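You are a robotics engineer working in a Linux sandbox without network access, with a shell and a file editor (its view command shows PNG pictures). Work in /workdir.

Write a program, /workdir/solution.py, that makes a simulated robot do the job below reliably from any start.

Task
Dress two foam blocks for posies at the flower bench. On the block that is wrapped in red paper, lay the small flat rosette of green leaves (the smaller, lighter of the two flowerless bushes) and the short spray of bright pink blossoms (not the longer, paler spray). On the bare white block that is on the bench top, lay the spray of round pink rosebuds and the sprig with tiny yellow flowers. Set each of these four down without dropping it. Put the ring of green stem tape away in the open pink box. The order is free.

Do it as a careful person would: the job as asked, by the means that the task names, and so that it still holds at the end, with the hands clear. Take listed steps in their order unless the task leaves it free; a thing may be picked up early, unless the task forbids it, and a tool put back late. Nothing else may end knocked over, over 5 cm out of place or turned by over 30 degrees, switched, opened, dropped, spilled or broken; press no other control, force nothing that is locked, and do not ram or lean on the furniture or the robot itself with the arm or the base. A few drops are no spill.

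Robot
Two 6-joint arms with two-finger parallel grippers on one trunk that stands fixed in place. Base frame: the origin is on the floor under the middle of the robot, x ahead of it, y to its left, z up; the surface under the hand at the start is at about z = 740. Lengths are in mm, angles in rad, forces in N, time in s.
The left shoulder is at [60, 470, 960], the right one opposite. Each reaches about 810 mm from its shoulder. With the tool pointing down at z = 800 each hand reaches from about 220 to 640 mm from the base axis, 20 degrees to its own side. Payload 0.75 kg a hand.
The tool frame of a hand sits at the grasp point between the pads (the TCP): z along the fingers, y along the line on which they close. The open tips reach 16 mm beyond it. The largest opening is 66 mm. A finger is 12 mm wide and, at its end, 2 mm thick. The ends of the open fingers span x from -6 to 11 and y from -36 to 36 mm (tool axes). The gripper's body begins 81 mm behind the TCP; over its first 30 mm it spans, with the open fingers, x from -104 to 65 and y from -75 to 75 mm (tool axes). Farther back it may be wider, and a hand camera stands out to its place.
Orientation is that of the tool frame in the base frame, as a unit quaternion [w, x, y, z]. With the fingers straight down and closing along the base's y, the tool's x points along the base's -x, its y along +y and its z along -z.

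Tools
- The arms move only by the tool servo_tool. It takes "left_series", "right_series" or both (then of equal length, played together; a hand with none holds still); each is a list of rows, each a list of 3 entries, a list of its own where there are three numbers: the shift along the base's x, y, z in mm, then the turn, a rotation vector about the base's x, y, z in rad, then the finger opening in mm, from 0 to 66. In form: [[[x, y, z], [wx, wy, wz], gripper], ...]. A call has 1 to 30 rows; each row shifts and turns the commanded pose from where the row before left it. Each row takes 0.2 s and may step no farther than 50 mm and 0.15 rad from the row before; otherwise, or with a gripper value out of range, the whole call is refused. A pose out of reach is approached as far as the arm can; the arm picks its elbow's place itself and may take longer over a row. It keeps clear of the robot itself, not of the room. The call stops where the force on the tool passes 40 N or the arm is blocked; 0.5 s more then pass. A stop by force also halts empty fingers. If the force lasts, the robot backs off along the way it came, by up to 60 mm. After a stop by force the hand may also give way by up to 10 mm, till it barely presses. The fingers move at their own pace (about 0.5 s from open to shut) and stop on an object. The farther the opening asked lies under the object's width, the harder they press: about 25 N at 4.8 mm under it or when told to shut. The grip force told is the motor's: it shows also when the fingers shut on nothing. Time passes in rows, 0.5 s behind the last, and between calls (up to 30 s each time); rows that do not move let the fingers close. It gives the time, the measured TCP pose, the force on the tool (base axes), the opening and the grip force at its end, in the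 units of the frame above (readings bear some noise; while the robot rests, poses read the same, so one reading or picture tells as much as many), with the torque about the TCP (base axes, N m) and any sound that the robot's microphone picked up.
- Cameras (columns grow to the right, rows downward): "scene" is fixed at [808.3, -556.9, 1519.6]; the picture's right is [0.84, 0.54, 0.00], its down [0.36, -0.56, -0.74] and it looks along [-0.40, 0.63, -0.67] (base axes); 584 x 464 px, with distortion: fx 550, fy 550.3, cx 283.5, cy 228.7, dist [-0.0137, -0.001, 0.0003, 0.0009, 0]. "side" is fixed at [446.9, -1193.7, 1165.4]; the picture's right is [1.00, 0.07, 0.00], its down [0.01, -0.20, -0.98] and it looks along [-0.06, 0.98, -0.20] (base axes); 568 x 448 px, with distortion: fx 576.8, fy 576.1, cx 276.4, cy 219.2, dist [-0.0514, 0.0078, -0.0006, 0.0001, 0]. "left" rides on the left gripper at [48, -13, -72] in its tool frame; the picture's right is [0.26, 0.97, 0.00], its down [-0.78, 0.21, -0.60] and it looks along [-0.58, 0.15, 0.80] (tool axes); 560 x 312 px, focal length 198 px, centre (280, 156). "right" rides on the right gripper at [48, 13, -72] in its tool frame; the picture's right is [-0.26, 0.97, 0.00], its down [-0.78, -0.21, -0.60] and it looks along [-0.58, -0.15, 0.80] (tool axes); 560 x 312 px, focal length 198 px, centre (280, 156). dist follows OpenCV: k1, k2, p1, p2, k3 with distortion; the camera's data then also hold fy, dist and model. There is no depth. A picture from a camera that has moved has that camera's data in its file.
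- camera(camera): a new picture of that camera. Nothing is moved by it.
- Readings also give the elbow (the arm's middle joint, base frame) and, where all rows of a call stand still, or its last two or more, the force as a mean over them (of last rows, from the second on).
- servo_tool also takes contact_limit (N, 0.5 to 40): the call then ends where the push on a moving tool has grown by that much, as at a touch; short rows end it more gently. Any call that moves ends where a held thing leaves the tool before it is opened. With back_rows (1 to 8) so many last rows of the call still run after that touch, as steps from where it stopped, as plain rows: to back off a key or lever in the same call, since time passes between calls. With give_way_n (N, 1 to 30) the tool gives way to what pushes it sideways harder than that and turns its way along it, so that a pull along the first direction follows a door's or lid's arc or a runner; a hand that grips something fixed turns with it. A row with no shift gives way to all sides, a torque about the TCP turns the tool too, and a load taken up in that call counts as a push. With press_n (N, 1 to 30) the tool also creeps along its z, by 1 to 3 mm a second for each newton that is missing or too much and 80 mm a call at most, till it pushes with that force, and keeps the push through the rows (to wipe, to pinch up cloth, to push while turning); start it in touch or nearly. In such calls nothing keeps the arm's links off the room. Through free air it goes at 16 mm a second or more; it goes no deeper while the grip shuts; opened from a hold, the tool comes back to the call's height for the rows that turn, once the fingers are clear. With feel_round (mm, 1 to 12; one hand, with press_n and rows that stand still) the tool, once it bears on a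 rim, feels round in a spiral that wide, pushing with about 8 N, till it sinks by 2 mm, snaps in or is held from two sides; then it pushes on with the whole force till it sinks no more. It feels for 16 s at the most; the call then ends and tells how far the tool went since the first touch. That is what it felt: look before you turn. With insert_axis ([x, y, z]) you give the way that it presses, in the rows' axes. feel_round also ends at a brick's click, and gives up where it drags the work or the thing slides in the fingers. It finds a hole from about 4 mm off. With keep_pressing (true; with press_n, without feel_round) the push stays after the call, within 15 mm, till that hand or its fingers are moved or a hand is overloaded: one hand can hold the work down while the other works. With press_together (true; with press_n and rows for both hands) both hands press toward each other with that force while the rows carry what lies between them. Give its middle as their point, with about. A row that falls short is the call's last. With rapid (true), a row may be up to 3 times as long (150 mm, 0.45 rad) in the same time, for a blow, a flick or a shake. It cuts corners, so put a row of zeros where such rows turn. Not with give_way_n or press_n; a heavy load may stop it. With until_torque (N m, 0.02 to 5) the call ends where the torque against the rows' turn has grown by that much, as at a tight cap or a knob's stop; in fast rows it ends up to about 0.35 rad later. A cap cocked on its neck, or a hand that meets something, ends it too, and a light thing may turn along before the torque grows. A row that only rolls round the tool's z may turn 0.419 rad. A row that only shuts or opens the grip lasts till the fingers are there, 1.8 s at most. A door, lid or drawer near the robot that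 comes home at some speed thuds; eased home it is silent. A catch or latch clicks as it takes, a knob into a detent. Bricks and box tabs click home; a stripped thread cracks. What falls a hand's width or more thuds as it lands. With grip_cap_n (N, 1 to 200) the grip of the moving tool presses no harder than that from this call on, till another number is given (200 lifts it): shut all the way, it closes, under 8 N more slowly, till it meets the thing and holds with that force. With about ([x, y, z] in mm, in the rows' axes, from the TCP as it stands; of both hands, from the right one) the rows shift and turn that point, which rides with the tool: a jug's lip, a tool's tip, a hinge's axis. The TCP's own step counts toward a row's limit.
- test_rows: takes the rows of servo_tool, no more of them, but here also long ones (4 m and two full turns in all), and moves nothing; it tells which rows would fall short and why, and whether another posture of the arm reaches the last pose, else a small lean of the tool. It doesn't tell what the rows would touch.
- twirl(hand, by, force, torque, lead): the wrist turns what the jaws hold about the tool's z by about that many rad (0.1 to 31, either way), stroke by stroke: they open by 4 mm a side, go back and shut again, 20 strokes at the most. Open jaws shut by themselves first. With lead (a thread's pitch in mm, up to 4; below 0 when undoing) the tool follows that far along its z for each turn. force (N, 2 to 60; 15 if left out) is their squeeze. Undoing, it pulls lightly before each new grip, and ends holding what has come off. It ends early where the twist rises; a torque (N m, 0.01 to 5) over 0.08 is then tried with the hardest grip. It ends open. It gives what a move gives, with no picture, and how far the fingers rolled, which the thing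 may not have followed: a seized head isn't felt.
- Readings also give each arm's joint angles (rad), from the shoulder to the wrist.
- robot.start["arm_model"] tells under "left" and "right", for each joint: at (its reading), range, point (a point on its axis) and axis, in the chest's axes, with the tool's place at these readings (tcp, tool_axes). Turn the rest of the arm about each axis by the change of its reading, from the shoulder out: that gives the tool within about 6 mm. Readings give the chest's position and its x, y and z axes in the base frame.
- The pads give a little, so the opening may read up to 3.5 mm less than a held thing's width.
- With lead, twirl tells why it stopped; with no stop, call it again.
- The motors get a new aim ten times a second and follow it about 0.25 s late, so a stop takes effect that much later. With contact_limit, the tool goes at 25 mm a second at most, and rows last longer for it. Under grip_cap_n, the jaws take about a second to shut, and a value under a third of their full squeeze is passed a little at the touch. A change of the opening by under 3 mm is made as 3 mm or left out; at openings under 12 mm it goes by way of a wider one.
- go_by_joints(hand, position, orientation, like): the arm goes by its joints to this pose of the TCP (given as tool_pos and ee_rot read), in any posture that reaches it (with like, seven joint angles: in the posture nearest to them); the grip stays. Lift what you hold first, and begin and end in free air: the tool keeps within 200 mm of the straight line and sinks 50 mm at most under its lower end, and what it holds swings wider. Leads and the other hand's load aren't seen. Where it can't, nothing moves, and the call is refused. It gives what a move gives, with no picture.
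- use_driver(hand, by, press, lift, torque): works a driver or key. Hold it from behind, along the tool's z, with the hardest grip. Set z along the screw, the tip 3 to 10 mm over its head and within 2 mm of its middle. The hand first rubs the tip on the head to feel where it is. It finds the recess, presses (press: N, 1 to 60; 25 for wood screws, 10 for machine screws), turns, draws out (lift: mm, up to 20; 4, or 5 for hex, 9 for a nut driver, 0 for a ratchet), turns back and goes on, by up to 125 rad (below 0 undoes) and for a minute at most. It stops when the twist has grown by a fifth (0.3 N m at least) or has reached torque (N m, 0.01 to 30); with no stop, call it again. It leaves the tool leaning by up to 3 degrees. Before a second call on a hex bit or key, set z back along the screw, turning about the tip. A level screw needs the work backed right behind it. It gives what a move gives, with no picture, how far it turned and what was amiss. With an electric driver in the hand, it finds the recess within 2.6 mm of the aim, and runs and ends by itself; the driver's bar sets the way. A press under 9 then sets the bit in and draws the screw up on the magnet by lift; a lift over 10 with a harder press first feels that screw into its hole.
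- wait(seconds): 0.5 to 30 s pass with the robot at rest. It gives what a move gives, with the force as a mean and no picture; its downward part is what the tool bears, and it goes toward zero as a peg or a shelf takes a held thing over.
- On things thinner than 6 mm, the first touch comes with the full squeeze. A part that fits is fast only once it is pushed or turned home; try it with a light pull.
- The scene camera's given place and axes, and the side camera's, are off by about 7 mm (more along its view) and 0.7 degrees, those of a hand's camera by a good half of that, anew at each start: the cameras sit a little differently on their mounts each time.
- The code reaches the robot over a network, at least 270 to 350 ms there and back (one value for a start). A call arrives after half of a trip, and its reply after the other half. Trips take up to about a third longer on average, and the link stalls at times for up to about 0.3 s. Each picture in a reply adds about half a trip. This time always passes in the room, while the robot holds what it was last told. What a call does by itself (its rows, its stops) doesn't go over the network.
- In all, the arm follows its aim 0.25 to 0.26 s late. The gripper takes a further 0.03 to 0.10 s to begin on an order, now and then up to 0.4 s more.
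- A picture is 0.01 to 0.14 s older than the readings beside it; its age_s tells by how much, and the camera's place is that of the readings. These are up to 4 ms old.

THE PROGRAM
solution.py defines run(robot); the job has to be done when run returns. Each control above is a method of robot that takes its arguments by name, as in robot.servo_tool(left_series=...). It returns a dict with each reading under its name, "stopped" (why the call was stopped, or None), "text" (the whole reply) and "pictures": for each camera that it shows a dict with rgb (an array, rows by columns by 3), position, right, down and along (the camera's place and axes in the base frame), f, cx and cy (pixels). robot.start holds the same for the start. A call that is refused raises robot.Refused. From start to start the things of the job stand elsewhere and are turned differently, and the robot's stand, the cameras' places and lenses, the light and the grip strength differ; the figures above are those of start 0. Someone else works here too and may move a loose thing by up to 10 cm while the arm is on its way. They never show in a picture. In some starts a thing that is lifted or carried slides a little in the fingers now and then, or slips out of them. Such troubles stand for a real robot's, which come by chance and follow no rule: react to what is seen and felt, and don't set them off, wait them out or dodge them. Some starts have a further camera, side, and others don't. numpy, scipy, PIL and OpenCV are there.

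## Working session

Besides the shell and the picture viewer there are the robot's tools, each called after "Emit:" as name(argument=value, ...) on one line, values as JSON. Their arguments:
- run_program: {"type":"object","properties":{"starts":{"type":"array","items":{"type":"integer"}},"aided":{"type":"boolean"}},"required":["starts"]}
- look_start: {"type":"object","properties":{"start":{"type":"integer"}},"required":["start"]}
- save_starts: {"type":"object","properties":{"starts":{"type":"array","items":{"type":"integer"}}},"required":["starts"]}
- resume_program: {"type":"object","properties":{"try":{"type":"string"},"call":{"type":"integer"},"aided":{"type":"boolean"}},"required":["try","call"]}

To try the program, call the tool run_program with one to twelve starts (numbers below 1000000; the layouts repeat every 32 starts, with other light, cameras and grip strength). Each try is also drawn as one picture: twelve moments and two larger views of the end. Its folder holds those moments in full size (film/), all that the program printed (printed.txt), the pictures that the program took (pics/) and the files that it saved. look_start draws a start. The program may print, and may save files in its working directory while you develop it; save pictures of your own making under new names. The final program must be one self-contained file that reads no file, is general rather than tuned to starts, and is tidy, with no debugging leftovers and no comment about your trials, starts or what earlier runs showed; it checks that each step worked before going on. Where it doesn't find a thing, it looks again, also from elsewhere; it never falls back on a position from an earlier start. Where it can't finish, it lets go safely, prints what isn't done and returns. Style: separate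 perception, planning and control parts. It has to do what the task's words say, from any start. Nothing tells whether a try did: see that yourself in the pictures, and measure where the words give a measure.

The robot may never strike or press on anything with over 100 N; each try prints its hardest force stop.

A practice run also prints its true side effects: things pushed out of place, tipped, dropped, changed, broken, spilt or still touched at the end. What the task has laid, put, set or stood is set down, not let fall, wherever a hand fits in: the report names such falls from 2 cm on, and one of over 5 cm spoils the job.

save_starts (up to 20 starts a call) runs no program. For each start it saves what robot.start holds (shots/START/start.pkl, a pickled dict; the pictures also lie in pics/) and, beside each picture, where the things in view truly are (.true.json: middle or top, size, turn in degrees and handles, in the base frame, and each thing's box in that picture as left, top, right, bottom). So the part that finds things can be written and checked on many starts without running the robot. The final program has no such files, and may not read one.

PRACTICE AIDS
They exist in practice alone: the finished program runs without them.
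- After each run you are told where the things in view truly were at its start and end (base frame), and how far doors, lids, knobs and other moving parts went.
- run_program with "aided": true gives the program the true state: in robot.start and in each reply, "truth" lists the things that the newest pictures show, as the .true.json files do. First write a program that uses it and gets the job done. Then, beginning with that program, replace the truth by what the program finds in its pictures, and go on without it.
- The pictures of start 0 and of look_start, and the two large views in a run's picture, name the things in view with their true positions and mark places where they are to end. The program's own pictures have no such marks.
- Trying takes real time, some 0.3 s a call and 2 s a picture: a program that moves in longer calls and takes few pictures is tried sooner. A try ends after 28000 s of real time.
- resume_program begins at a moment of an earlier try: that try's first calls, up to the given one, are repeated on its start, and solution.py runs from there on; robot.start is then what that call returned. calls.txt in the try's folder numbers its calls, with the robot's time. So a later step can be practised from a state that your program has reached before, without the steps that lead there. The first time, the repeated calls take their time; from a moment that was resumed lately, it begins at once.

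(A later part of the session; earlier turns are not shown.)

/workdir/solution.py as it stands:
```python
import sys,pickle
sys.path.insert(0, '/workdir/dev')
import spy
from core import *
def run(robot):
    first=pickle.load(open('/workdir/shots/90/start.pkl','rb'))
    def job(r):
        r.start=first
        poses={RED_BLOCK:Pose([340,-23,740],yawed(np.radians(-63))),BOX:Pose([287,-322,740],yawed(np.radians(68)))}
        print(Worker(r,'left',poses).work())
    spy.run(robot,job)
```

Emit:
resume_program(try="026_start90", call=61, aided=true)

```text
start 90: the program ran to its end; ended at 508 s after 160 calls; force stops 0; side effects: none; picture: runs/030_start90/film.png
truly, at the start (base frame, mm): light leafy bush middle [256.0, 212.0, 766.0], turned -173.0 degrees; wrapped foam block middle [336.0, -20.0, 761.0], turned -63.0 degrees; rosebud spray middle [391.0, 477.0, 756.0], turned 70.0 degrees; foam block middle [398.0, 173.0, 763.0], turned 178.0 degrees; mimosa sprig middle [540.0, 18.0, 759.0], turned -91.0 degrees; bright blossom spray middle [685.0, 220.0, 766.0], turned -90.0 degrees; green stem tape middle [230.0, -170.0, 746.0], turned -90.0 degrees; gift box middle [281.0, -324.0, 788.0], turned 67.0 degrees; black paper offcut middle [557.0, -147.0, 744.0], its own corners [[483.0, -90.0, 756.0], [500.0, -204.0, 751.0], [625.0, -228.0, 741.0], [619.0, -65.0, 740.0]], 100% lying open; red wrapping square middle [676.0, 76.0, 740.0], its own corners [[621.0, 156.0, 740.0], [570.0, 27.0, 740.0], [742.0, -13.0, 740.0], [773.0, 133.0, 740.0]], 100% lying open
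truly, at the end (base frame, mm): light leafy bush middle [398.0, -107.0, 807.0], turned -169.0 degrees; wrapped foam block middle [348.0, -95.0, 761.0], turned -64.0 degrees; rosebud spray middle [397.0, 202.0, 807.0], turned 120.0 degrees; foam block middle [398.0, 173.0, 763.0], turned 178.0 degrees; mimosa sprig middle [375.0, 152.0, 802.0], turned 39.0 degrees; bright blossom spray middle [342.0, -80.0, 806.0], turned -118.0 degrees; green stem tape middle [281.0, -318.0, 750.0], turned 137.0 degrees; gift box middle [281.0, -324.0, 788.0], turned 67.0 degrees; gold wrapping sheet middle [537.0, -323.0, 747.0], its own corners [[449.0, -251.0, 750.0], [465.0, -412.0, 740.0], [624.0, -398.0, 740.0], [610.0, -234.0, 740.0]], 100% lying open; small grey offcut middle [590.0, -393.0, 747.0], its own corners [[567.0, -328.0, 754.0], [572.0, -396.0, 745.0], [612.0, -504.0, 741.0], [610.0, -343.0, 753.0]], 100% lying open; long grey sheet middle [658.0, -408.0, 744.0], its own corners [[504.0, -302.0, 753.0], [476.0, -449.0, 740.0], [812.0, -514.0, 738.0], [840.0, -366.0, 747.0]], 100% lying open; gold-edged maroon offcut middle [679.0, -352.0, 749.0], its own corners [[529.0, -213.0, 748.0], [505.0, -380.0, 747.0], [844.0, -446.0, 742.0], [837.0, -368.0, 751.0]], 100% lying open
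[]
```

```bash
cd /workdir; sh dev/mk.sh; awk 'length>100' dev/core.py; head -12 parts/p4a_points.py | cut -c1-110; wc -l dev/core.py; python3 - <<'E'
import ast,re,collections
s=open('/workdir/dev/core.py').read();t=ast.parse(s)
names=[]
for n in ast.walk(t):
    if isinstance(n,(ast.FunctionDef,ast.ClassDef)):names.append(n.name)
    if isinstance(n,ast.Name) and isinstance(n.ctx,ast.Store):names.append(n.id)
    if isinstance(n,ast.alias):names.append(n.asname or n.name)
    if isinstance(n,ast.Attribute) and isinstance(n.ctx,ast.Store):names.append(n.attr)
print('used once:',sorted({n for n in names if len(re.findall(r'\b'+n+r'\b',s))<2}))
E
grep -n -iE 'open\(|pickle|import os|debug|trial|TODO' dev/core.py | head; grep -c LOST runs/02[24568]_*/log.txt | grep -v ':0'
```

```text
# ======================================================================================
# The things: what they look like and where they can be held
# ======================================================================================

# Points (x,y,z in mm) spread over each plant as it lies on a flat top, by colour.
ROSETTE_POINTS = {
    "foliage": """
        -47,8,36 -46,2,35 -45,-24,26 -43,-34,7 -43,-20,24 -43,8,36 -43,13,35 -43,15,4 -42,23,5
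        -41,2,33 -41,9,5 -40,-25,23 -39,-18,21 -39,-3,33 -39,18,4 -37,12,33 -36,1,37 -35,-6,32
        -35,7,40 -34,-24,19 -33,-18,21 -31,-3,30 -31,5,37 -29,-9,29 -27,2,31 -26,-23,29 -24,-1,32
        -24,24,38 -23,-27,35 -23,-11,27 -23,-5,27 -21,-30,39 -21,-17,28 -21,16,36 -20,-25,28
        -19,-7,24 -19,0,27 -18,24,36 -17,-30,38 -17,13,32 -16,-27,33 -16,-22,26 -16,-14,26
1656 dev/core.py
used once: ['__matmul__', 'run']
runs/022_start67/log.txt:1
runs/024_start79/log.txt:1
runs/026_start90/log.txt:1
runs/026_start94/log.txt:1
```

```bash
cd /workdir; for r in 022_start67 024_start79 026_start94; do echo "== $r"; grep -B5 -A9 -m1 LOST runs/$r/log.txt | grep -v RESYNC | awk '{$2="";print}' | cut -c1-125; done
```

```text
== 022_start67
140  ~ yellow 419,227,809,49,29 -> 417,230,810,48,30
141  ~ yellow 417,230,810,48,30 -> 416,228,802,46,28
147  PLACED yellow sprig True est 23,10,41 y-33 t7 true -27,-15,39 t28
151  grasp rosebud spray hold-48,-51,20 c1.0 lean18 slack0.24 side-68
162  squeeze gap59.4
164  LOST rosebud spray
165  ! check_hold the rosebud spray slipped from the fingers
165  ! lay the rosebud spray slipped from the fingers
169  identify rosebud spray 2 None true 439,478,758,136,35
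175  identify rosebud spray 5 None true 439,478,758,136,35
187  identify rosebud spray 6 L0.63 seen2.0 at 450,481,735 y123 t12 true 439,478,758,136,35
191  grasp rosebud spray hold-48,-51,20 c1.5 lean18 slack0.23 side-69
202  squeeze gap38.7
203  ~ rosebud 439,477,759,137,36 -> 434,476,784,138,36
209  ~ yellow 416,228,802,46,28 -> 413,231,802,52,24
== 024_start79
108  ~ white 430,344,763,99,0 -> 429,348,763,99,0
108  ~ blossom 356,92,807,-115,9 -> 349,98,805,-114,12
108  STOP stopped in row 6 (left hand): the held thing left the tool; the commanded pose is now the
109  swing off -7,3,37
109  LOST light leafy bush
110  ! check_hold the leaf rosette slipped from the fingers
110  ! lay the leaf rosette slipped from the fingers
114  identify leaf rosette 2 L0.83 seen0.6 at 497,211,789 y71 t22 true 536,260,775,-173,2
120  identify leaf rosette 5 L0.93 seen1.6 at 543,261,741 y3 t2 true 536,260,775,-173,2
124  grasp leaf rosette hold15,47,27 c0.5 lean6 slack0.36 side-47
134  squeeze gap45.0
135  ~ leaf 534,258,775,-172,2 -> 527,260,793,-172,2
142  approach -2,2,-4 z 801 F -18,17,2
142  let go gap45.0 396,66,818,148,17 plan -19,28,37 y108
== 026_start94
112  ~ leaf 281,234,766,0,2 -> 276,236,766,-6,2
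113  squeeze gap23.1
114  ~ leaf 276,236,766,-6,2 -> 271,246,766,-27,2
114  STOP stopped in row 5 (left hand): the held thing left the tool; the commanded pose is now the
114  LOST light leafy bush
115  ! check_hold the leaf rosette slipped from the fingers
115  ! take the leaf rosette slipped from the fingers
119  grasp leaf rosette hold15,47,27 c0.9 lean17 slack0.47 side55
128  ~ leaf 271,246,766,-27,2 -> 276,245,766,-32,2
129  squeeze gap46.2
130  ~ leaf 275,245,766,-32,2 -> 269,250,794,-32,4
137  ~ blossom 387,71,805,-158,5 -> 389,77,805,-155,6
140  approach 0,0,12 z 861 F -14,15,-0
142  let go gap45.9 438,48,827,57,16 plan 35,-36,53 y-120
```

```bash
cd /workdir; cp dev/core.py solution.py; cp dev/core.py dev/sol_031.py; python3 -c "import solution"; rm -rf __pycache__
```

```text
(no output)
```

Emit:
run_program(starts=[104,105,106,107,108,109,110,111])

```text
start 104: the program ran to its end; ended at 482 s after 211 calls; force stops 0; side effects: none; picture: runs/031_start104/film.png
truly, at the start (base frame, mm): light leafy bush middle [277.0, 283.0, 766.0], turned -90.0 degrees; wrapped foam block middle [328.0, 79.0, 761.0], turned 173.0 degrees; rosebud spray middle [321.0, 496.0, 756.0], turned 175.0 degrees; foam block middle [442.0, 338.0, 763.0], turned 94.0 degrees; mimosa sprig middle [590.0, 68.0, 759.0], turned -91.0 degrees; bright blossom spray middle [735.0, 269.0, 766.0], turned -90.0 degrees; green stem tape middle [395.0, -140.0, 746.0], turned 139.0 degrees; gift box middle [413.0, -301.0, 788.0], turned 91.0 degrees; black paper offcut middle [607.0, -97.0, 744.0], its own corners [[533.0, -40.0, 756.0], [550.0, -155.0, 751.0], [675.0, -179.0, 741.0], [669.0, -15.0, 740.0]], 100% lying open; short maroon offcut middle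 [636.0, -109.0, 742.0], its own corners [[595.0, -81.0, 742.0], [580.0, -156.0, 748.0], [691.0, -184.0, 741.0], [678.0, -15.0, 740.0]], 100% lying open; gold wrapping sheet middle [587.0, -273.0, 747.0], its own corners [[499.0, -201.0, 750.0], [515.0, -362.0, 740.0], [674.0, -348.0, 740.0], [660.0, -184.0, 740.0]], 100% lying open
truly, at the end (base frame, mm): light leafy bush middle [343.0, 48.0, 807.0], turned 105.0 degrees; wrapped foam block middle [327.0, 80.0, 761.0], turned 173.0 degrees; rosebud spray middle [463.0, 318.0, 803.0], turned -131.0 degrees; foam block middle [441.0, 338.0, 763.0], turned 94.0 degrees; mimosa sprig middle [409.0, 362.0, 802.0], turned -38.0 degrees; bright blossom spray middle [326.0, 100.0, 807.0], turned -160.0 degrees; green stem tape middle [403.0, -303.0, 750.0], turned 104.0 degrees; gift box middle [413.0, -301.0, 788.0], turned 91.0 degrees; gold wrapping sheet middle [587.0, -273.0, 747.0], its own corners [[499.0, -201.0, 750.0], [515.0, -362.0, 740.0], [674.0, -348.0, 740.0], [660.0, -184.0, 740.0]], 100% lying open; small grey offcut middle [640.0, -343.0, 747.0], its own corners [[617.0, -278.0, 754.0], [621.0, -346.0, 745.0], [662.0, -454.0, 741.0], [660.0, -293.0, 753.0]], 100% lying open

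start 105: the program ran to its end; ended at 504 s after 218 calls; force stops 0; side effects: none; picture: runs/031_start105/film.png
truly, at the start (base frame, mm): light leafy bush middle [294.0, 232.0, 766.0], turned -90.0 degrees; wrapped foam block middle [365.0, 65.0, 761.0], turned 113.0 degrees; rosebud spray middle [415.0, 480.0, 756.0], turned 178.0 degrees; foam block middle [440.0, 240.0, 763.0], turned -90.0 degrees; mimosa sprig middle [590.0, 68.0, 759.0], turned -91.0 degrees; bright blossom spray middle [735.0, 269.0, 766.0], turned -90.0 degrees; green stem tape middle [282.0, -149.0, 746.0], turned 75.0 degrees; gift box middle [357.0, -349.0, 788.0], turned 136.0 degrees
truly, at the end (base frame, mm): light leafy bush middle [386.0, 104.0, 807.0], turned -135.0 degrees; wrapped foam block middle [365.0, 64.0, 761.0], turned 113.0 degrees; rosebud spray middle [474.0, 248.0, 802.0], turned 22.0 degrees; foam block middle [439.0, 241.0, 763.0], turned -90.0 degrees; mimosa sprig middle [411.0, 272.0, 802.0], turned -37.0 degrees; bright blossom spray middle [350.0, 61.0, 806.0], turned -39.0 degrees; green stem tape middle [351.0, -345.0, 750.0], turned 10.0 degrees; gift box middle [357.0, -349.0, 788.0], turned 136.0 degrees; gold wrapping sheet middle [587.0, -273.0, 747.0], its own corners [[499.0, -201.0, 750.0], [515.0, -362.0, 740.0], [674.0, -348.0, 740.0], [660.0, -184.0, 740.0]], 100% lying open; small grey offcut middle [640.0, -343.0, 747.0], its own corners [[617.0, -278.0, 754.0], [621.0, -346.0, 745.0], [662.0, -454.0, 741.0], [660.0, -293.0, 753.0]], 100% lying open

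start 106: the program ran to its end; ended at 482 s after 215 calls; force stops 0; side effects: none; picture: runs/031_start106/film.png
truly, at the start (base frame, mm): light leafy bush middle [292.0, 265.0, 766.0], turned -177.0 degrees; wrapped foam block middle [340.0, 58.0, 761.0], turned -91.0 degrees; rosebud spray middle [319.0, 504.0, 756.0], turned 68.0 degrees; foam block middle [449.0, 215.0, 763.0], turned -1.0 degrees; mimosa sprig middle [590.0, 68.0, 759.0], turned -91.0 degrees; bright blossom spray middle [735.0, 270.0, 766.0], turned -90.0 degrees; green stem tape middle [307.0, -88.0, 746.0], turned -4.0 degrees; gift box middle [321.0, -293.0, 788.0], turned -162.0 degrees
truly, at the end (base frame, mm): light leafy bush middle [301.0, 45.0, 808.0], turned 13.0 degrees; wrapped foam block middle [340.0, 58.0, 761.0], turned -90.0 degrees; rosebud spray middle [444.0, 186.0, 814.0], turned -53.0 degrees; foam block middle [449.0, 215.0, 763.0], turned -1.0 degrees; mimosa sprig middle [461.0, 236.0, 802.0], turned -134.0 degrees; bright blossom spray middle [353.0, 61.0, 806.0], turned 116.0 degrees; green stem tape middle [314.0, -301.0, 750.0], turned 168.0 degrees; gift box middle [321.0, -293.0, 788.0], turned -162.0 degrees; gold wrapping sheet middle [587.0, -273.0, 747.0], its own corners [[499.0, -201.0, 750.0], [515.0, -362.0, 740.0], [674.0, -348.0, 740.0], [660.0, -184.0, 740.0]], 100% lying open; small grey offcut middle [640.0, -343.0, 747.0], its own corners [[617.0, -278.0, 754.0], [622.0, -346.0, 745.0], [662.0, -454.0, 741.0], [660.0, -293.0, 753.0]], 100% lying open

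start 107: the program ran to its end; ended at 482 s after 211 calls; force stops 0; side effects: none; picture: runs/031_start107/film.png
truly, at the start (base frame, mm): light leafy bush middle [277.0, 283.0, 766.0], turned -90.0 degrees; wrapped foam block middle [373.0, 32.0, 761.0], turned -57.0 degrees; rosebud spray middle [406.0, 549.0, 756.0], turned -97.0 degrees; foam block middle [432.0, 318.0, 763.0], turned -90.0 degrees; mimosa sprig middle [590.0, 68.0, 759.0], turned -91.0 degrees; bright blossom spray middle [735.0, 270.0, 766.0], turned -90.0 degrees; green stem tape middle [280.0, -120.0, 746.0], turned -90.0 degrees; gift box middle [376.0, -295.0, 788.0], turned 2.0 degrees; black paper offcut middle [607.0, -97.0, 744.0], its own corners [[533.0, -40.0, 756.0], [550.0, -154.0, 751.0], [675.0, -178.0, 741.0], [669.0, -15.0, 740.0]], 100% lying open
truly, at the end (base frame, mm): light leafy bush middle [411.0, 27.0, 807.0], turned 146.0 degrees; wrapped foam block middle [373.0, 33.0, 761.0], turned -57.0 degrees; rosebud spray middle [400.0, 315.0, 807.0], turned -147.0 degrees; foam block middle [432.0, 318.0, 763.0], turned -90.0 degrees; mimosa sprig middle [451.0, 300.0, 802.0], turned 126.0 degrees; bright blossom spray middle [365.0, 49.0, 806.0], turned -114.0 degrees; green stem tape middle [376.0, -304.0, 750.0], turned 114.0 degrees; gift box middle [376.0, -297.0, 788.0], turned 3.0 degrees; gold wrapping sheet middle [587.0, -273.0, 747.0], its own corners [[499.0, -201.0, 750.0], [515.0, -362.0, 740.0], [674.0, -348.0, 740.0], [660.0, -184.0, 740.0]], 100% lying open; small grey offcut middle [640.0, -343.0, 747.0], its own corners [[617.0, -278.0, 754.0], [622.0, -346.0, 745.0], [662.0, -454.0, 741.0], [660.0, -293.0, 753.0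]], 100% lying open

start 108: the program ran to its end; ended at 480 s after 209 calls; force stops 0; side effects: none; picture: runs/031_start108/film.png
truly, at the start (base frame, mm): light leafy bush middle [288.0, 271.0, 766.0], turned 178.0 degrees; wrapped foam block middle [311.0, -7.0, 761.0], turned -100.0 degrees; rosebud spray middle [376.0, 490.0, 756.0], turned 133.0 degrees; foam block middle [435.0, 247.0, 763.0], turned 83.0 degrees; mimosa sprig middle [590.0, 68.0, 759.0], turned -91.0 degrees; bright blossom spray middle [735.0, 270.0, 766.0], turned -90.0 degrees; green stem tape middle [338.0, -174.0, 746.0], turned -102.0 degrees; gift box middle [363.0, -339.0, 788.0], turned -66.0 degrees; black paper offcut middle [607.0, -97.0, 744.0], its own corners [[533.0, -40.0, 756.0], [550.0, -154.0, 751.0], [675.0, -178.0, 741.0], [669.0, -15.0, 740.0]], 100% lying open; short maroon offcut middle [636.0, -109.0, 742.0], its own corners [[595.0, -81.0, 742.0], [580.0, -156.0, 748.0], [691.0, -184.0, 741.0], [678.0, -15.0, 740.0]], 100% lying open; gold wrapping sheet middle [587.0, -273.0, 747.0], its own corners [[499.0, -201.0, 750.0], [515.0, -362.0, 740.0], [674.0, -348.0, 740.0], [660.0, -184.0, 740.0]], 100% lying open
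truly, at the end (base frame, mm): light leafy bush middle [350.0, 7.0, 816.0], turned -164.0 degrees; wrapped foam block middle [310.0, -8.0, 761.0], turned -99.0 degrees; rosebud spray middle [457.0, 254.0, 805.0], turned 32.0 degrees; foam block middle [435.0, 247.0, 763.0], turned 83.0 degrees; mimosa sprig middle [410.0, 277.0, 802.0], turned -46.0 degrees; bright blossom spray middle [292.0, -4.0, 807.0], turned -73.0 degrees; green stem tape middle [363.0, -337.0, 750.0], turned -108.0 degrees; gift box middle [363.0, -339.0, 788.0], turned -66.0 degrees; ribbon drawer middle [375.0, 445.0, 617.0], slid to 0.0 (shut 0.0, open 300.0); strip of tape middle [196.0, 706.0, 740.0], its own corners [[166.0, 709.0, 740.0], [167.0, 697.0, 740.0], [226.0, 703.0, 740.0], [225.0, 715.0, 740.0]], 100% lying open; gold wrapping sheet middle [587.0, -273.0, 747.0], its own corners [[499.0, -201.0, 750.0], [515.0, -362.0, 740.0], [674.0, -348.0, 740.0], [660.0, -184.0, 740.0]], 100% lying open; strip of tape middle [194.0, 732.0, 740.0], its own corners [[164.0, 737.0, 740.0], [164.0, 725.0, 740.0], [224.0, 727.0, 740.0], [224.0, 739.0, 740.0]], 100% lying open; small grey offcut middle [640.0, -343.0, 747.0], its own corners [[617.0, -278.0, 754.0], [622.0, -346.0, 745.0], [662.0, -454.0, 741.0], [660.0, -293.0, 753.0]], 100% lying open
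truly, parts that move: ribbon drawer slides from 0 (shut) to 300 (open) mm: 0 at the start, 0 to 0 on the way, 0 at the end

start 109: the program ran to its end; ended at 470 s after 212 calls; force stops 0; side effects: none; picture: runs/031_start109/film.png
truly, at the start (base frame, mm): light leafy bush middle [277.0, 283.0, 766.0], turned -90.0 degrees; wrapped foam block middle [336.0, 66.0, 761.0], turned -31.0 degrees; rosebud spray middle [398.0, 506.0, 756.0], turned -22.0 degrees; foam block middle [440.0, 240.0, 763.0], turned -90.0 degrees; mimosa sprig middle [590.0, 68.0, 759.0], turned -91.0 degrees; bright blossom spray middle [735.0, 269.0, 766.0], turned -90.0 degrees; green stem tape middle [375.0, -131.0, 746.0], turned -173.0 degrees; gift box middle [348.0, -334.0, 788.0], turned -149.0 degrees; black paper offcut middle [607.0, -97.0, 744.0], its own corners [[533.0, -40.0, 756.0], [550.0, -155.0, 751.0], [675.0, -179.0, 741.0], [669.0, -15.0, 740.0]], 100% lying open; short maroon offcut middle [636.0, -109.0, 742.0], its own corners [[595.0, -81.0, 742.0], [580.0, -156.0, 748.0], [691.0, -184.0, 741.0], [678.0, -15.0, 740.0]], 100% lying open; gold wrapping sheet middle [587.0, -273.0, 747.0], its own corners [[499.0, -201.0, 750.0], [515.0, -362.0, 740.0], [674.0, -348.0, 740.0], [660.0, -184.0, 740.0]], 100% lying open
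truly, at the end (base frame, mm): light leafy bush middle [325.0, 29.0, 808.0], turned 68.0 degrees; wrapped foam block middle [335.0, 68.0, 761.0], turned -30.0 degrees; rosebud spray middle [460.0, 253.0, 806.0], turned 44.0 degrees; foam block middle [438.0, 241.0, 763.0], turned -90.0 degrees; mimosa sprig middle [412.0, 266.0, 802.0], turned -37.0 degrees; bright blossom spray middle [341.0, 81.0, 807.0], turned 172.0 degrees; green stem tape middle [338.0, -339.0, 750.0], turned -110.0 degrees; gift box middle [348.0, -334.0, 788.0], turned -149.0 degrees; gold wrapping sheet middle [587.0, -273.0, 747.0], its own corners [[499.0, -201.0, 750.0], [515.0, -362.0, 740.0], [674.0, -348.0, 740.0], [660.0, -184.0, 740.0]], 100% lying open; small grey offcut middle [640.0, -343.0, 747.0], its own corners [[617.0, -278.0, 754.0], [621.0, -346.0, 745.0], [662.0, -454.0, 741.0], [660.0, -293.0, 753.0]], 100% lying open

start 110: the program ran to its end; ended at 501 s after 221 calls; force stops 0; side effects: none; picture: runs/031_start110/film.png
truly, at the start (base frame, mm): light leafy bush middle [277.0, 283.0, 766.0], turned -90.0 degrees; wrapped foam block middle [323.0, 101.0, 761.0], turned -111.0 degrees; rosebud spray middle [371.0, 511.0, 756.0], turned 116.0 degrees; foam block middle [440.0, 322.0, 763.0], turned 178.0 degrees; mimosa sprig middle [590.0, 68.0, 759.0], turned -91.0 degrees; bright blossom spray middle [735.0, 269.0, 766.0], turned -90.0 degrees; green stem tape middle [311.0, -73.0, 746.0], turned -170.0 degrees; gift box middle [341.0, -235.0, 788.0], turned 142.0 degrees; black paper offcut middle [607.0, -97.0, 744.0], its own corners [[533.0, -40.0, 756.0], [550.0, -155.0, 751.0], [675.0, -179.0, 741.0], [669.0, -15.0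, 740.0]], 100% lying open
truly, at the end (base frame, mm): light leafy bush middle [277.0, 96.0, 807.0], turned -11.0 degrees; wrapped foam block middle [323.0, 100.0, 761.0], turned -111.0 degrees; rosebud spray middle [437.0, 295.0, 812.0], turned -46.0 degrees; foam block middle [441.0, 322.0, 763.0], turned 178.0 degrees; mimosa sprig middle [455.0, 340.0, 802.0], turned -130.0 degrees; bright blossom spray middle [335.0, 99.0, 806.0], turned 93.0 degrees; green stem tape middle [341.0, -236.0, 750.0], turned 20.0 degrees; gift box middle [341.0, -235.0, 788.0], turned 142.0 degrees; gold wrapping sheet middle [587.0, -273.0, 747.0], its own corners [[499.0, -201.0, 750.0], [515.0, -362.0, 740.0], [674.0, -348.0, 740.0], [660.0, -184.0, 740.0]], 100% lying open; small grey offcut middle [640.0, -343.0, 747.0], its own corners [[617.0, -278.0, 754.0], [621.0, -346.0, 745.0], [662.0, -454.0, 741.0], [660.0, -293.0, 753.0]], 100% lying open

start 111: the program ran to its end; ended at 499 s after 215 calls; force stops 0; side effects: none; picture: runs/031_start111/film.png
truly, at the start (base frame, mm): light leafy bush middle [277.0, 283.0, 766.0], turned -90.0 degrees; wrapped foam block middle [368.0, 71.0, 761.0], turned -143.0 degrees; rosebud spray middle [427.0, 519.0, 756.0], turned -49.0 degrees; foam block middle [430.0, 344.0, 763.0], turned 99.0 degrees; mimosa sprig middle [590.0, 68.0, 759.0], turned -91.0 degrees; bright blossom spray middle [735.0, 269.0, 766.0], turned -90.0 degrees; green stem tape middle [310.0, -109.0, 746.0], turned 87.0 degrees; gift box middle [305.0, -304.0, 788.0], turned 89.0 degrees
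truly, at the end (base frame, mm): light leafy bush middle [407.0, 60.0, 816.0], turned 148.0 degrees; wrapped foam block middle [368.0, 71.0, 761.0], turned -143.0 degrees; rosebud spray middle [437.0, 312.0, 800.0], turned -164.0 degrees; foam block middle [423.0, 345.0, 763.0], turned 99.0 degrees; mimosa sprig middle [399.0, 365.0, 802.0], turned -22.0 degrees; bright blossom spray middle [361.0, 90.0, 807.0], turned -117.0 degrees; green stem tape middle [306.0, -313.0, 750.0], turned 35.0 degrees; gift box middle [305.0, -304.0, 788.0], turned 89.0 degrees; gold wrapping sheet middle [587.0, -273.0, 747.0], its own corners [[499.0, -201.0, 750.0], [515.0, -362.0, 740.0], [674.0, -348.0, 740.0], [660.0, -184.0, 740.0]], 100% lying open; small grey offcut middle [640.0, -343.0, 747.0], its own corners [[617.0, -278.0, 754.0], [621.0, -346.0, 745.0], [662.0, -454.0, 741.0], [660.0, -293.0, 753.0]], 100% lying open
```

```bash
cd /workdir; for d in runs/031_*; do echo "${d##*_}: $(cat $d/printed.txt | tr '\n' ' ')"; done; ls runs/031_start106/film; python3 -c "
from PIL import Image;import glob
print(Image.open('runs/031_start106/film.png').size,[Image.open(f).size for f in sorted(glob.glob('runs/031_start106/film/*'))[-3:]])"
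```

```text
start104: 
start105: 
start106: 
start107: 
start108: 
start109: 
start110: 
start111: 
00_0s.png
01_34s.png
02_55s.png
03_79s.png
04_101s.png
05_130s.png
06_165s.png
07_218s.png
08_278s.png
09_346s.png
10_407s.png
11_482s.png
(1280, 1000) [(640, 400), (640, 400), (640, 400)]
```

View /workdir/runs/031_start106/film.png

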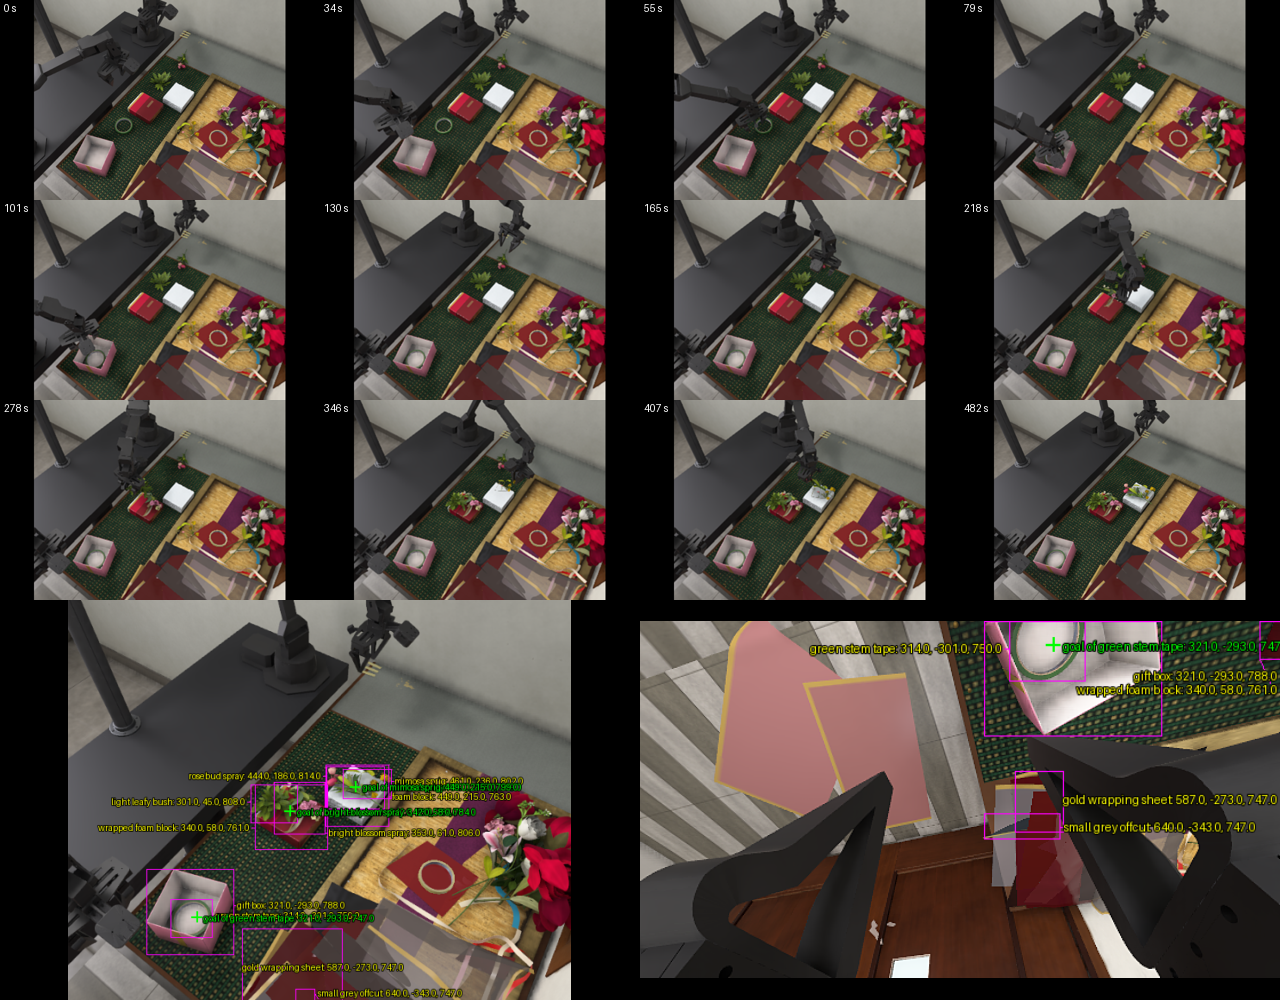

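Emit:
run_program(starts=[112,113,114,115,116,117,118,119])

```text
start 112: the program ran to its end; ended at 624 s after 266 calls; force stops 0; side effects: none; picture: runs/032_start112/film.png
truly, at the start (base frame, mm): light leafy bush middle [277.0, 283.0, 766.0], turned -90.0 degrees; wrapped foam block middle [342.0, 62.0, 761.0], turned 131.0 degrees; rosebud spray middle [355.0, 477.0, 756.0], turned -55.0 degrees; foam block middle [440.0, 240.0, 763.0], turned -90.0 degrees; mimosa sprig middle [590.0, 68.0, 759.0], turned -91.0 degrees; bright blossom spray middle [735.0, 269.0, 766.0], turned -90.0 degrees; green stem tape middle [308.0, -99.0, 746.0], turned -94.0 degrees; gift box middle [330.0, -271.0, 788.0], turned 48.0 degrees; black paper offcut middle [607.0, -97.0, 744.0], its own corners [[533.0, -40.0, 756.0], [550.0, -155.0, 751.0], [675.0, -179.0, 741.0], [669.0, -15.0, 740.0]], 100% lying open; tool drawer middle [375.0, -98.0, 617.0], slid to 0.0 (shut 0.0, open 300.0); short maroon offcut middle [636.0, -109.0, 742.0], its own corners [[595.0, -81.0, 742.0], [580.0, -156.0, 748.0], [691.0, -184.0, 741.0], [678.0, -15.0, 740.0]], 100% lying open; gold wrapping sheet middle [587.0, -273.0, 747.0], its own corners [[499.0, -201.0, 750.0], [515.0, -362.0, 740.0], [674.0, -348.0, 740.0], [660.0, -184.0, 740.0]], 100% lying open
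truly, at the end (base frame, mm): light leafy bush middle [318.0, 19.0, 813.0], turned 70.0 degrees; wrapped foam block middle [340.0, 67.0, 761.0], turned 132.0 degrees; rosebud spray middle [448.0, 202.0, 803.0], turned -168.0 degrees; foam block middle [440.0, 240.0, 763.0], turned -90.0 degrees; mimosa sprig middle [418.0, 265.0, 802.0], turned -32.0 degrees; bright blossom spray middle [349.0, 79.0, 806.0], turned 160.0 degrees; green stem tape middle [328.0, -278.0, 750.0], turned 156.0 degrees; gift box middle [330.0, -271.0, 788.0], turned 48.0 degrees; gold wrapping sheet middle [587.0, -273.0, 747.0], its own corners [[499.0, -201.0, 750.0], [515.0, -362.0, 740.0], [674.0, -348.0, 740.0], [660.0, -184.0, 740.0]], 100% lying open; small grey offcut middle [640.0, -343.0, 747.0], its own corners [[617.0, -278.0, 754.0], [621.0, -346.0, 745.0], [662.0, -454.0, 741.0], [660.0, -293.0, 753.0]], 100% lying open
truly, parts that move: tool drawer slides from 0 (shut) to 300 (open) mm: 0 at the start, 0 to 0 on the way, 0 at the end
Setback: the rosebud spray slipped from the fingers.
Setback: the rosebud spray slipped from the fingers.

start 113: the program ran to its end; ended at 460 s after 210 calls; force stops 0; side effects: none; picture: runs/032_start113/film.png
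truly, at the start (base frame, mm): light leafy bush middle [277.0, 283.0, 766.0], turned -90.0 degrees; wrapped foam block middle [397.0, 46.0, 761.0], turned 173.0 degrees; rosebud spray middle [372.0, 458.0, 756.0], turned -164.0 degrees; foam block middle [428.0, 243.0, 763.0], turned -6.0 degrees; mimosa sprig middle [590.0, 68.0, 759.0], turned -91.0 degrees; bright blossom spray middle [735.0, 269.0, 766.0], turned -90.0 degrees; green stem tape middle [304.0, -110.0, 746.0], turned -167.0 degrees; gift box middle [365.0, -278.0, 788.0], turned -40.0 degrees; black paper offcut middle [607.0, -97.0, 744.0], its own corners [[533.0, -40.0, 756.0], [550.0, -155.0, 751.0], [675.0, -179.0, 741.0], [669.0, -15.0, 740.0]], 100% lying open; short maroon offcut middle [636.0, -109.0, 742.0], its own corners [[595.0, -81.0, 742.0], [580.0, -156.0, 748.0], [691.0, -184.0, 741.0], [678.0, -15.0, 740.0]], 100% lying open; gold wrapping sheet middle [587.0, -273.0, 747.0], its own corners [[499.0, -201.0, 750.0], [515.0, -362.0, 740.0], [674.0, -348.0, 740.0], [660.0, -184.0, 740.0]], 100% lying open
truly, at the end (base frame, mm): light leafy bush middle [412.0, 13.0, 807.0], turned 94.0 degrees; wrapped foam block middle [397.0, 46.0, 761.0], turned 173.0 degrees; rosebud spray middle [388.0, 239.0, 802.0], turned 93.0 degrees; foam block middle [428.0, 243.0, 763.0], turned -6.0 degrees; mimosa sprig middle [446.0, 260.0, 802.0], turned -128.0 degrees; bright blossom spray middle [391.0, 64.0, 807.0], turned -165.0 degrees; green stem tape middle [365.0, -274.0, 750.0], turned 25.0 degrees; gift box middle [365.0, -278.0, 788.0], turned -40.0 degrees; gold wrapping sheet middle [587.0, -273.0, 747.0], its own corners [[499.0, -201.0, 750.0], [515.0, -362.0, 740.0], [674.0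, -348.0, 740.0], [660.0, -184.0, 740.0]], 100% lying open; small grey offcut middle [640.0, -343.0, 747.0], its own corners [[617.0, -278.0, 754.0], [621.0, -346.0, 745.0], [662.0, -454.0, 741.0], [660.0, -293.0, 753.0]], 100% lying open

start 114: the program ran to its end; ended at 462 s after 210 calls; force stops 0; side effects: none; picture: runs/032_start114/film.png
truly, at the start (base frame, mm): light leafy bush middle [277.0, 283.0, 766.0], turned -90.0 degrees; wrapped foam block middle [301.0, 56.0, 761.0], turned 87.0 degrees; rosebud spray middle [401.0, 487.0, 756.0], turned 176.0 degrees; foam block middle [448.0, 239.0, 763.0], turned 89.0 degrees; mimosa sprig middle [590.0, 68.0, 759.0], turned -91.0 degrees; bright blossom spray middle [735.0, 270.0, 766.0], turned -90.0 degrees; green stem tape middle [353.0, -88.0, 746.0], turned 2.0 degrees; gift box middle [408.0, -232.0, 788.0], turned -8.0 degrees; black paper offcut middle [607.0, -97.0, 744.0], its own corners [[533.0, -40.0, 756.0], [550.0, -154.0, 751.0], [675.0, -178.0, 741.0], [669.0, -15.0, 740.0]], 100% lying open; tool drawer middle [375.0, -98.0, 617.0], slid to 0.0 (shut 0.0, open 300.0); short maroon offcut middle [636.0, -109.0, 742.0], its own corners [[595.0, -81.0, 742.0], [580.0, -156.0, 748.0], [691.0, -184.0, 741.0], [678.0, -15.0, 740.0]], 100% lying open; gold wrapping sheet middle [587.0, -273.0, 747.0], its own corners [[499.0, -201.0, 750.0], [515.0, -362.0, 740.0], [674.0, -348.0, 740.0], [660.0, -184.0, 740.0]], 100% lying open
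truly, at the end (base frame, mm): light leafy bush middle [263.0, 39.0, 807.0], turned 18.0 degrees; wrapped foam block middle [301.0, 56.0, 761.0], turned 87.0 degrees; rosebud spray middle [462.0, 254.0, 812.0], turned 44.0 degrees; foam block middle [445.0, 240.0, 763.0], turned 88.0 degrees; mimosa sprig middle [420.0, 268.0, 802.0], turned -40.0 degrees; bright blossom spray middle [317.0, 58.0, 806.0], turned 117.0 degrees; green stem tape middle [400.0, -239.0, 750.0], turned 48.0 degrees; gift box middle [408.0, -232.0, 788.0], turned -8.0 degrees; gold wrapping sheet middle [587.0, -273.0, 747.0], its own corners [[499.0, -201.0, 750.0], [515.0, -362.0, 740.0], [674.0, -348.0, 740.0], [660.0, -184.0, 740.0]], 100% lying open; strip of tape middle [196.0, 706.0, 740.0], its own corners [[166.0, 709.0, 740.0], [167.0, 697.0, 740.0], [226.0, 703.0, 740.0], [225.0, 715.0, 740.0]], 100% lying open; small grey offcut middle [640.0, -343.0, 747.0], its own corners [[617.0, -278.0, 754.0], [622.0, -346.0, 745.0], [662.0, -454.0, 741.0], [660.0, -293.0, 753.0]], 100% lying open
truly, parts that move: tool drawer slides from 0 (shut) to 300 (open) mm: 0 at the start, 0 to 0 on the way, 0 at the end

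start 115: the program ran to its end; ended at 460 s after 207 calls; force stops 0; side effects: none; picture: runs/032_start115/film.png
truly, at the start (base frame, mm): light leafy bush middle [303.0, 222.0, 766.0], turned -177.0 degrees; wrapped foam block middle [394.0, 52.0, 761.0], turned -104.0 degrees; rosebud spray middle [393.0, 543.0, 756.0], turned -124.0 degrees; foam block middle [447.0, 295.0, 763.0], turned 91.0 degrees; mimosa sprig middle [590.0, 68.0, 759.0], turned -91.0 degrees; bright blossom spray middle [735.0, 269.0, 766.0], turned -90.0 degrees; green stem tape middle [366.0, -123.0, 746.0], turned 112.0 degrees; gift box middle [388.0, -303.0, 788.0], turned -164.0 degrees; black paper offcut middle [607.0, -97.0, 744.0], its own corners [[533.0, -40.0, 756.0], [550.0, -155.0, 751.0], [675.0, -179.0, 741.0], [669.0, -15.0, 740.0]], 100% lying open; short maroon offcut middle [636.0, -109.0, 742.0], its own corners [[595.0, -81.0, 742.0], [580.0, -156.0, 748.0], [691.0, -184.0, 741.0], [678.0, -15.0, 740.0]], 100% lying open; gold wrapping sheet middle [587.0, -273.0, 747.0], its own corners [[499.0, -201.0, 750.0], [515.0, -362.0, 740.0], [674.0, -348.0, 740.0], [660.0, -184.0, 740.0]], 100% lying open
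truly, at the end (base frame, mm): light leafy bush middle [437.0, 66.0, 814.0], turned 177.0 degrees; wrapped foam block middle [393.0, 54.0, 761.0], turned -104.0 degrees; rosebud spray middle [460.0, 306.0, 808.0], turned 43.0 degrees; foam block middle [445.0, 296.0, 763.0], turned 91.0 degrees; mimosa sprig middle [410.0, 315.0, 802.0], turned -36.0 degrees; bright blossom spray middle [374.0, 69.0, 806.0], turned -79.0 degrees; green stem tape middle [378.0, -310.0, 750.0], turned 179.0 degrees; gift box middle [388.0, -303.0, 788.0], turned -164.0 degrees; gold wrapping sheet middle [587.0, -273.0, 747.0], its own corners [[499.0, -201.0, 750.0], [515.0, -362.0, 740.0], [674.0, -348.0, 740.0], [660.0, -184.0, 740.0]], 100% lying open; small grey offcut middle [640.0, -343.0, 747.0], its own corners [[617.0, -278.0, 754.0], [621.0, -346.0, 745.0], [662.0, -454.0, 741.0], [660.0, -293.0, 753.0]], 100% lying open

start 116: the program ran to its end; ended at 472 s after 208 calls; force stops 0; side effects: none; picture: runs/032_start116/film.png
truly, at the start (base frame, mm): light leafy bush middle [277.0, 383.0, 766.0], turned -90.0 degrees; wrapped foam block middle [392.0, 170.0, 761.0], turned 129.0 degrees; rosebud spray middle [391.0, 533.0, 756.0], turned 5.0 degrees; foam block middle [444.0, 367.0, 763.0], turned 174.0 degrees; mimosa sprig middle [590.0, 168.0, 759.0], turned -91.0 degrees; bright blossom spray middle [735.0, 370.0, 766.0], turned -90.0 degrees; green stem tape middle [399.0, -45.0, 746.0], turned 30.0 degrees; gift box middle [364.0, -217.0, 788.0], turned 44.0 degrees; black paper offcut middle [607.0, 3.0, 744.0], its own corners [[533.0, 60.0, 756.0], [550.0, -54.0, 751.0], [675.0, -78.0, 741.0], [669.0, 85.0, 740.0]],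 100% lying open; gold wrapping sheet middle [587.0, -173.0, 747.0], its own corners [[499.0, -101.0, 750.0], [515.0, -262.0, 740.0], [674.0, -248.0, 740.0], [660.0, -84.0, 740.0]], 100% lying open; short maroon offcut middle [636.0, -9.0, 742.0], its own corners [[595.0, 19.0, 742.0], [580.0, -56.0, 748.0], [691.0, -84.0, 741.0], [678.0, 85.0, 740.0]], 100% lying open
truly, at the end (base frame, mm): light leafy bush middle [400.0, 222.0, 813.0], turned -117.0 degrees; wrapped foam block middle [391.0, 170.0, 761.0], turned 129.0 degrees; rosebud spray middle [402.0, 361.0, 799.0], turned 97.0 degrees; foam block middle [444.0, 367.0, 763.0], turned 174.0 degrees; mimosa sprig middle [462.0, 384.0, 802.0], turned -129.0 degrees; bright blossom spray middle [373.0, 167.0, 806.0], turned -22.0 degrees; green stem tape middle [364.0, -226.0, 750.0], turned 156.0 degrees; gift box middle [364.0, -217.0, 788.0], turned 44.0 degrees

start 117: the program ran to its end; ended at 490 s after 217 calls; force stops 0; side effects: none; picture: runs/032_start117/film.png
truly, at the start (base frame, mm): light leafy bush middle [277.0, 333.0, 766.0], turned -90.0 degrees; wrapped foam block middle [405.0, 130.0, 761.0], turned -85.0 degrees; rosebud spray middle [400.0, 530.0, 756.0], turned -106.0 degrees; foam block middle [434.0, 344.0, 763.0], turned -158.0 degrees; mimosa sprig middle [590.0, 118.0, 759.0], turned -91.0 degrees; bright blossom spray middle [735.0, 319.0, 766.0], turned -90.0 degrees; green stem tape middle [324.0, -35.0, 746.0], turned -90.0 degrees; gift box middle [388.0, -266.0, 788.0], turned 2.0 degrees; black paper offcut middle [607.0, -47.0, 744.0], its own corners [[533.0, 10.0, 756.0], [550.0, -105.0, 751.0], [675.0, -129.0, 741.0], [669.0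, 35.0, 740.0]], 100% lying open
truly, at the end (base frame, mm): light leafy bush middle [362.0, 115.0, 813.0], turned 22.0 degrees; wrapped foam block middle [405.0, 130.0, 761.0], turned -85.0 degrees; rosebud spray middle [419.0, 363.0, 807.0], turned 144.0 degrees; foam block middle [436.0, 339.0, 763.0], turned -160.0 degrees; mimosa sprig middle [423.0, 310.0, 802.0], turned 52.0 degrees; bright blossom spray middle [420.0, 136.0, 807.0], turned 120.0 degrees; green stem tape middle [384.0, -277.0, 750.0], turned 88.0 degrees; gift box middle [388.0, -266.0, 788.0], turned 2.0 degrees; gold wrapping sheet middle [587.0, -223.0, 747.0], its own corners [[499.0, -151.0, 750.0], [515.0, -312.0, 740.0], [674.0, -298.0, 740.0], [660.0, -134.0, 740.0]], 100% lying open; small grey offcut middle [640.0, -293.0, 747.0], its own corners [[617.0, -228.0, 754.0], [621.0, -296.0, 745.0], [662.0, -404.0, 741.0], [660.0, -243.0, 753.0]], 100% lying open

start 118: the program ran to its end; ended at 494 s after 218 calls; force stops 0; side effects: none; picture: runs/032_start118/film.png
truly, at the start (base frame, mm): light leafy bush middle [277.0, 283.0, 766.0], turned -90.0 degrees; wrapped foam block middle [391.0, 81.0, 761.0], turned 74.0 degrees; rosebud spray middle [491.0, 530.0, 756.0], turned -129.0 degrees; foam block middle [439.0, 255.0, 763.0], turned 0.0 degrees; mimosa sprig middle [590.0, 68.0, 759.0], turned -91.0 degrees; bright blossom spray middle [735.0, 269.0, 766.0], turned -90.0 degrees; green stem tape middle [326.0, -109.0, 746.0], turned 74.0 degrees; gift box middle [391.0, -284.0, 788.0], turned 120.0 degrees; black paper offcut middle [607.0, -97.0, 744.0], its own corners [[533.0, -40.0, 756.0], [550.0, -155.0, 751.0], [675.0, -179.0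, 741.0], [669.0, -15.0, 740.0]], 100% lying open; short maroon offcut middle [636.0, -109.0, 742.0], its own corners [[595.0, -81.0, 742.0], [580.0, -156.0, 748.0], [691.0, -184.0, 741.0], [678.0, -15.0, 740.0]], 100% lying open; gold wrapping sheet middle [587.0, -273.0, 747.0], its own corners [[499.0, -201.0, 750.0], [515.0, -362.0, 740.0], [674.0, -348.0, 740.0], [660.0, -184.0, 740.0]], 100% lying open
truly, at the end (base frame, mm): light leafy bush middle [430.0, 93.0, 816.0], turned -173.0 degrees; wrapped foam block middle [386.0, 85.0, 761.0], turned 73.0 degrees; rosebud spray middle [435.0, 287.0, 809.0], turned 115.0 degrees; foam block middle [439.0, 255.0, 763.0], turned 0.0 degrees; mimosa sprig middle [413.0, 234.0, 802.0], turned 36.0 degrees; bright blossom spray middle [368.0, 89.0, 806.0], turned -74.0 degrees; green stem tape middle [390.0, -293.0, 750.0], turned -35.0 degrees; gift box middle [391.0, -284.0, 788.0], turned 120.0 degrees; gold wrapping sheet middle [587.0, -273.0, 747.0], its own corners [[499.0, -201.0, 750.0], [515.0, -362.0, 740.0], [674.0, -348.0, 740.0], [660.0, -184.0, 740.0]], 100% lying open; small grey offcut middle [640.0, -343.0, 747.0], its own corners [[617.0, -278.0, 754.0], [621.0, -346.0, 745.0], [662.0, -454.0, 741.0], [660.0, -293.0, 753.0]], 100% lying open

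start 119: the program ran to its end; ended at 525 s after 232 calls; force stops 0; side effects: none; picture: runs/032_start119/film.png
truly, at the start (base frame, mm): light leafy bush middle [277.0, 283.0, 766.0], turned -90.0 degrees; wrapped foam block middle [409.0, 15.0, 761.0], turned 35.0 degrees; rosebud spray middle [508.0, 447.0, 771.0], turned 135.0 degrees; foam block middle [440.0, 240.0, 763.0], turned -90.0 degrees; mimosa sprig middle [591.0, 68.0, 759.0], turned -89.0 degrees; bright blossom spray middle [735.0, 270.0, 766.0], turned -90.0 degrees; green stem tape middle [286.0, -155.0, 746.0], turned -167.0 degrees; gift box middle [420.0, -220.0, 788.0], turned -90.0 degrees; black paper offcut middle [607.0, -97.0, 744.0], its own corners [[533.0, -40.0, 756.0], [550.0, -154.0, 751.0], [675.0, -179.0, 741.0], [669.0, -15.0, 740.0]], 100% lying open; short maroon offcut middle [636.0, -109.0, 742.0], its own corners [[595.0, -81.0, 742.0], [580.0, -156.0, 748.0], [691.0, -184.0, 741.0], [678.0, -15.0, 740.0]], 100% lying open; gold wrapping sheet middle [587.0, -273.0, 747.0], its own corners [[499.0, -201.0, 750.0], [515.0, -362.0, 740.0], [674.0, -348.0, 740.0], [660.0, -184.0, 740.0]], 100% lying open
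truly, at the end (base frame, mm): light leafy bush middle [444.0, 11.0, 815.0], turned 149.0 degrees; wrapped foam block middle [407.0, 19.0, 761.0], turned 36.0 degrees; rosebud spray middle [445.0, 204.0, 800.0], turned -157.0 degrees; foam block middle [440.0, 241.0, 763.0], turned -90.0 degrees; mimosa sprig middle [417.0, 270.0, 802.0], turned -40.0 degrees; bright blossom spray middle [396.0, 37.0, 807.0], turned -113.0 degrees; green stem tape middle [412.0, -225.0, 750.0], turned 85.0 degrees; gift box middle [420.0, -220.0, 788.0], turned -90.0 degrees; gold wrapping sheet middle [587.0, -273.0, 747.0], its own corners [[499.0, -201.0, 750.0], [515.0, -362.0, 740.0], [674.0, -348.0, 740.0], [660.0, -184.0, 740.0]], 100% lying open; small grey offcut middle [640.0, -343.0, 747.0], its own corners [[617.0, -278.0, 754.0], [622.0, -346.0, 745.0], [662.0, -454.0, 741.0], [660.0, -293.0, 753.0]], 100% lying open
Setback: the fingers can't get round the rosebud spray.
```

```bash
cd /workdir; awk 'NR>=160 && NR<=232{printf "%s:%s%s ", $1,$2,($4=="camera"?"c":"")}' runs/032_start112/calls.txt; echo; ls runs/032_start112/pics | grep png | tail -42 | tr '\n' ' '; ls runs/032_start112/film; cat runs/032_start112/pics/$(ls runs/032_start112/pics | grep json | tail -1) | head -c 600
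```

```text
160:369.9 161:371.5 162:374.8 163:375.1c 164:379.8 165:380.1c 166:384.1 167:384.4c 168:389.1 169:389.5c 170:393.4 171:393.7c 172:395.8 173:396.1c 174:397.6 175:399.0 176:400.4 177:401.8 178:407.8 179:409.3 180:411.6 181:414.5 182:416.4 183:418.0 184:421.1 185:421.5c 186:426.2 187:426.5c 188:435.2 189:435.5c 190:437.6 191:437.9c 192:439.8 193:441.2 194:442.6 195:444.1 196:445.3 197:451.3 198:452.8 199:454.8 200:462.1 201:465.1 202:466.8 203:473.7 204:475.6 205:475.9c 206:480.6 207:480.9c 208:485.1 209:485.4c 210:490.6 211:490.9c 212:496.1 213:496.5c 214:503.4 215:503.8c 216:508.4 217:508.8c 218:513.5 219:513.9c 220:515.9 221:516.4c 222:517.9 223:519.2 224:520.8 225:522.2 226:523.4 227:527.0 228:528.5 229:530.5 230:536.3 231:536.6c 232:538.7 
142_left.png 154_left.png 165_left.png 167_left.png 169_left.png 171_left.png 174_left.png 176_left.png 186_left.png 196_left.png 199_left.png 201_left.png 203_left.png 205_left.png 207_left.png 220_left.png 223_left.png 225_left.png 227_left.png 243_left.png 245_left.png 247_left.png 249_left.png 251_left.png 254_left.png 256_left.png 258_left.png 260_left.png 271_left.png 281_left.png 283_left.png 286_left.png 288_left.png 290_left.png 292_left.png 294_left.png 296_left.png 299_left.png 301_left.png 303_left.png 305_left.png 307_left.png 00_0s.png
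01_34s.png
02_59s.png
03_83s.png
04_113s.png
05_152s.png
06_184s.png
07_237s.png
08_311s.png
09_400s.png
10_503s.png
11_624s.png
{"position": [430.1, 105.6, 1093.3], "right": [0.0366, -0.9976, -0.0585], "down": [-0.8035, -0.0641, 0.5917], "along": [-0.594, 0.0253, -0.804], "f": 197.8, "cx": 280.0, "cy": 156.0, "age_s": 0.036}
```

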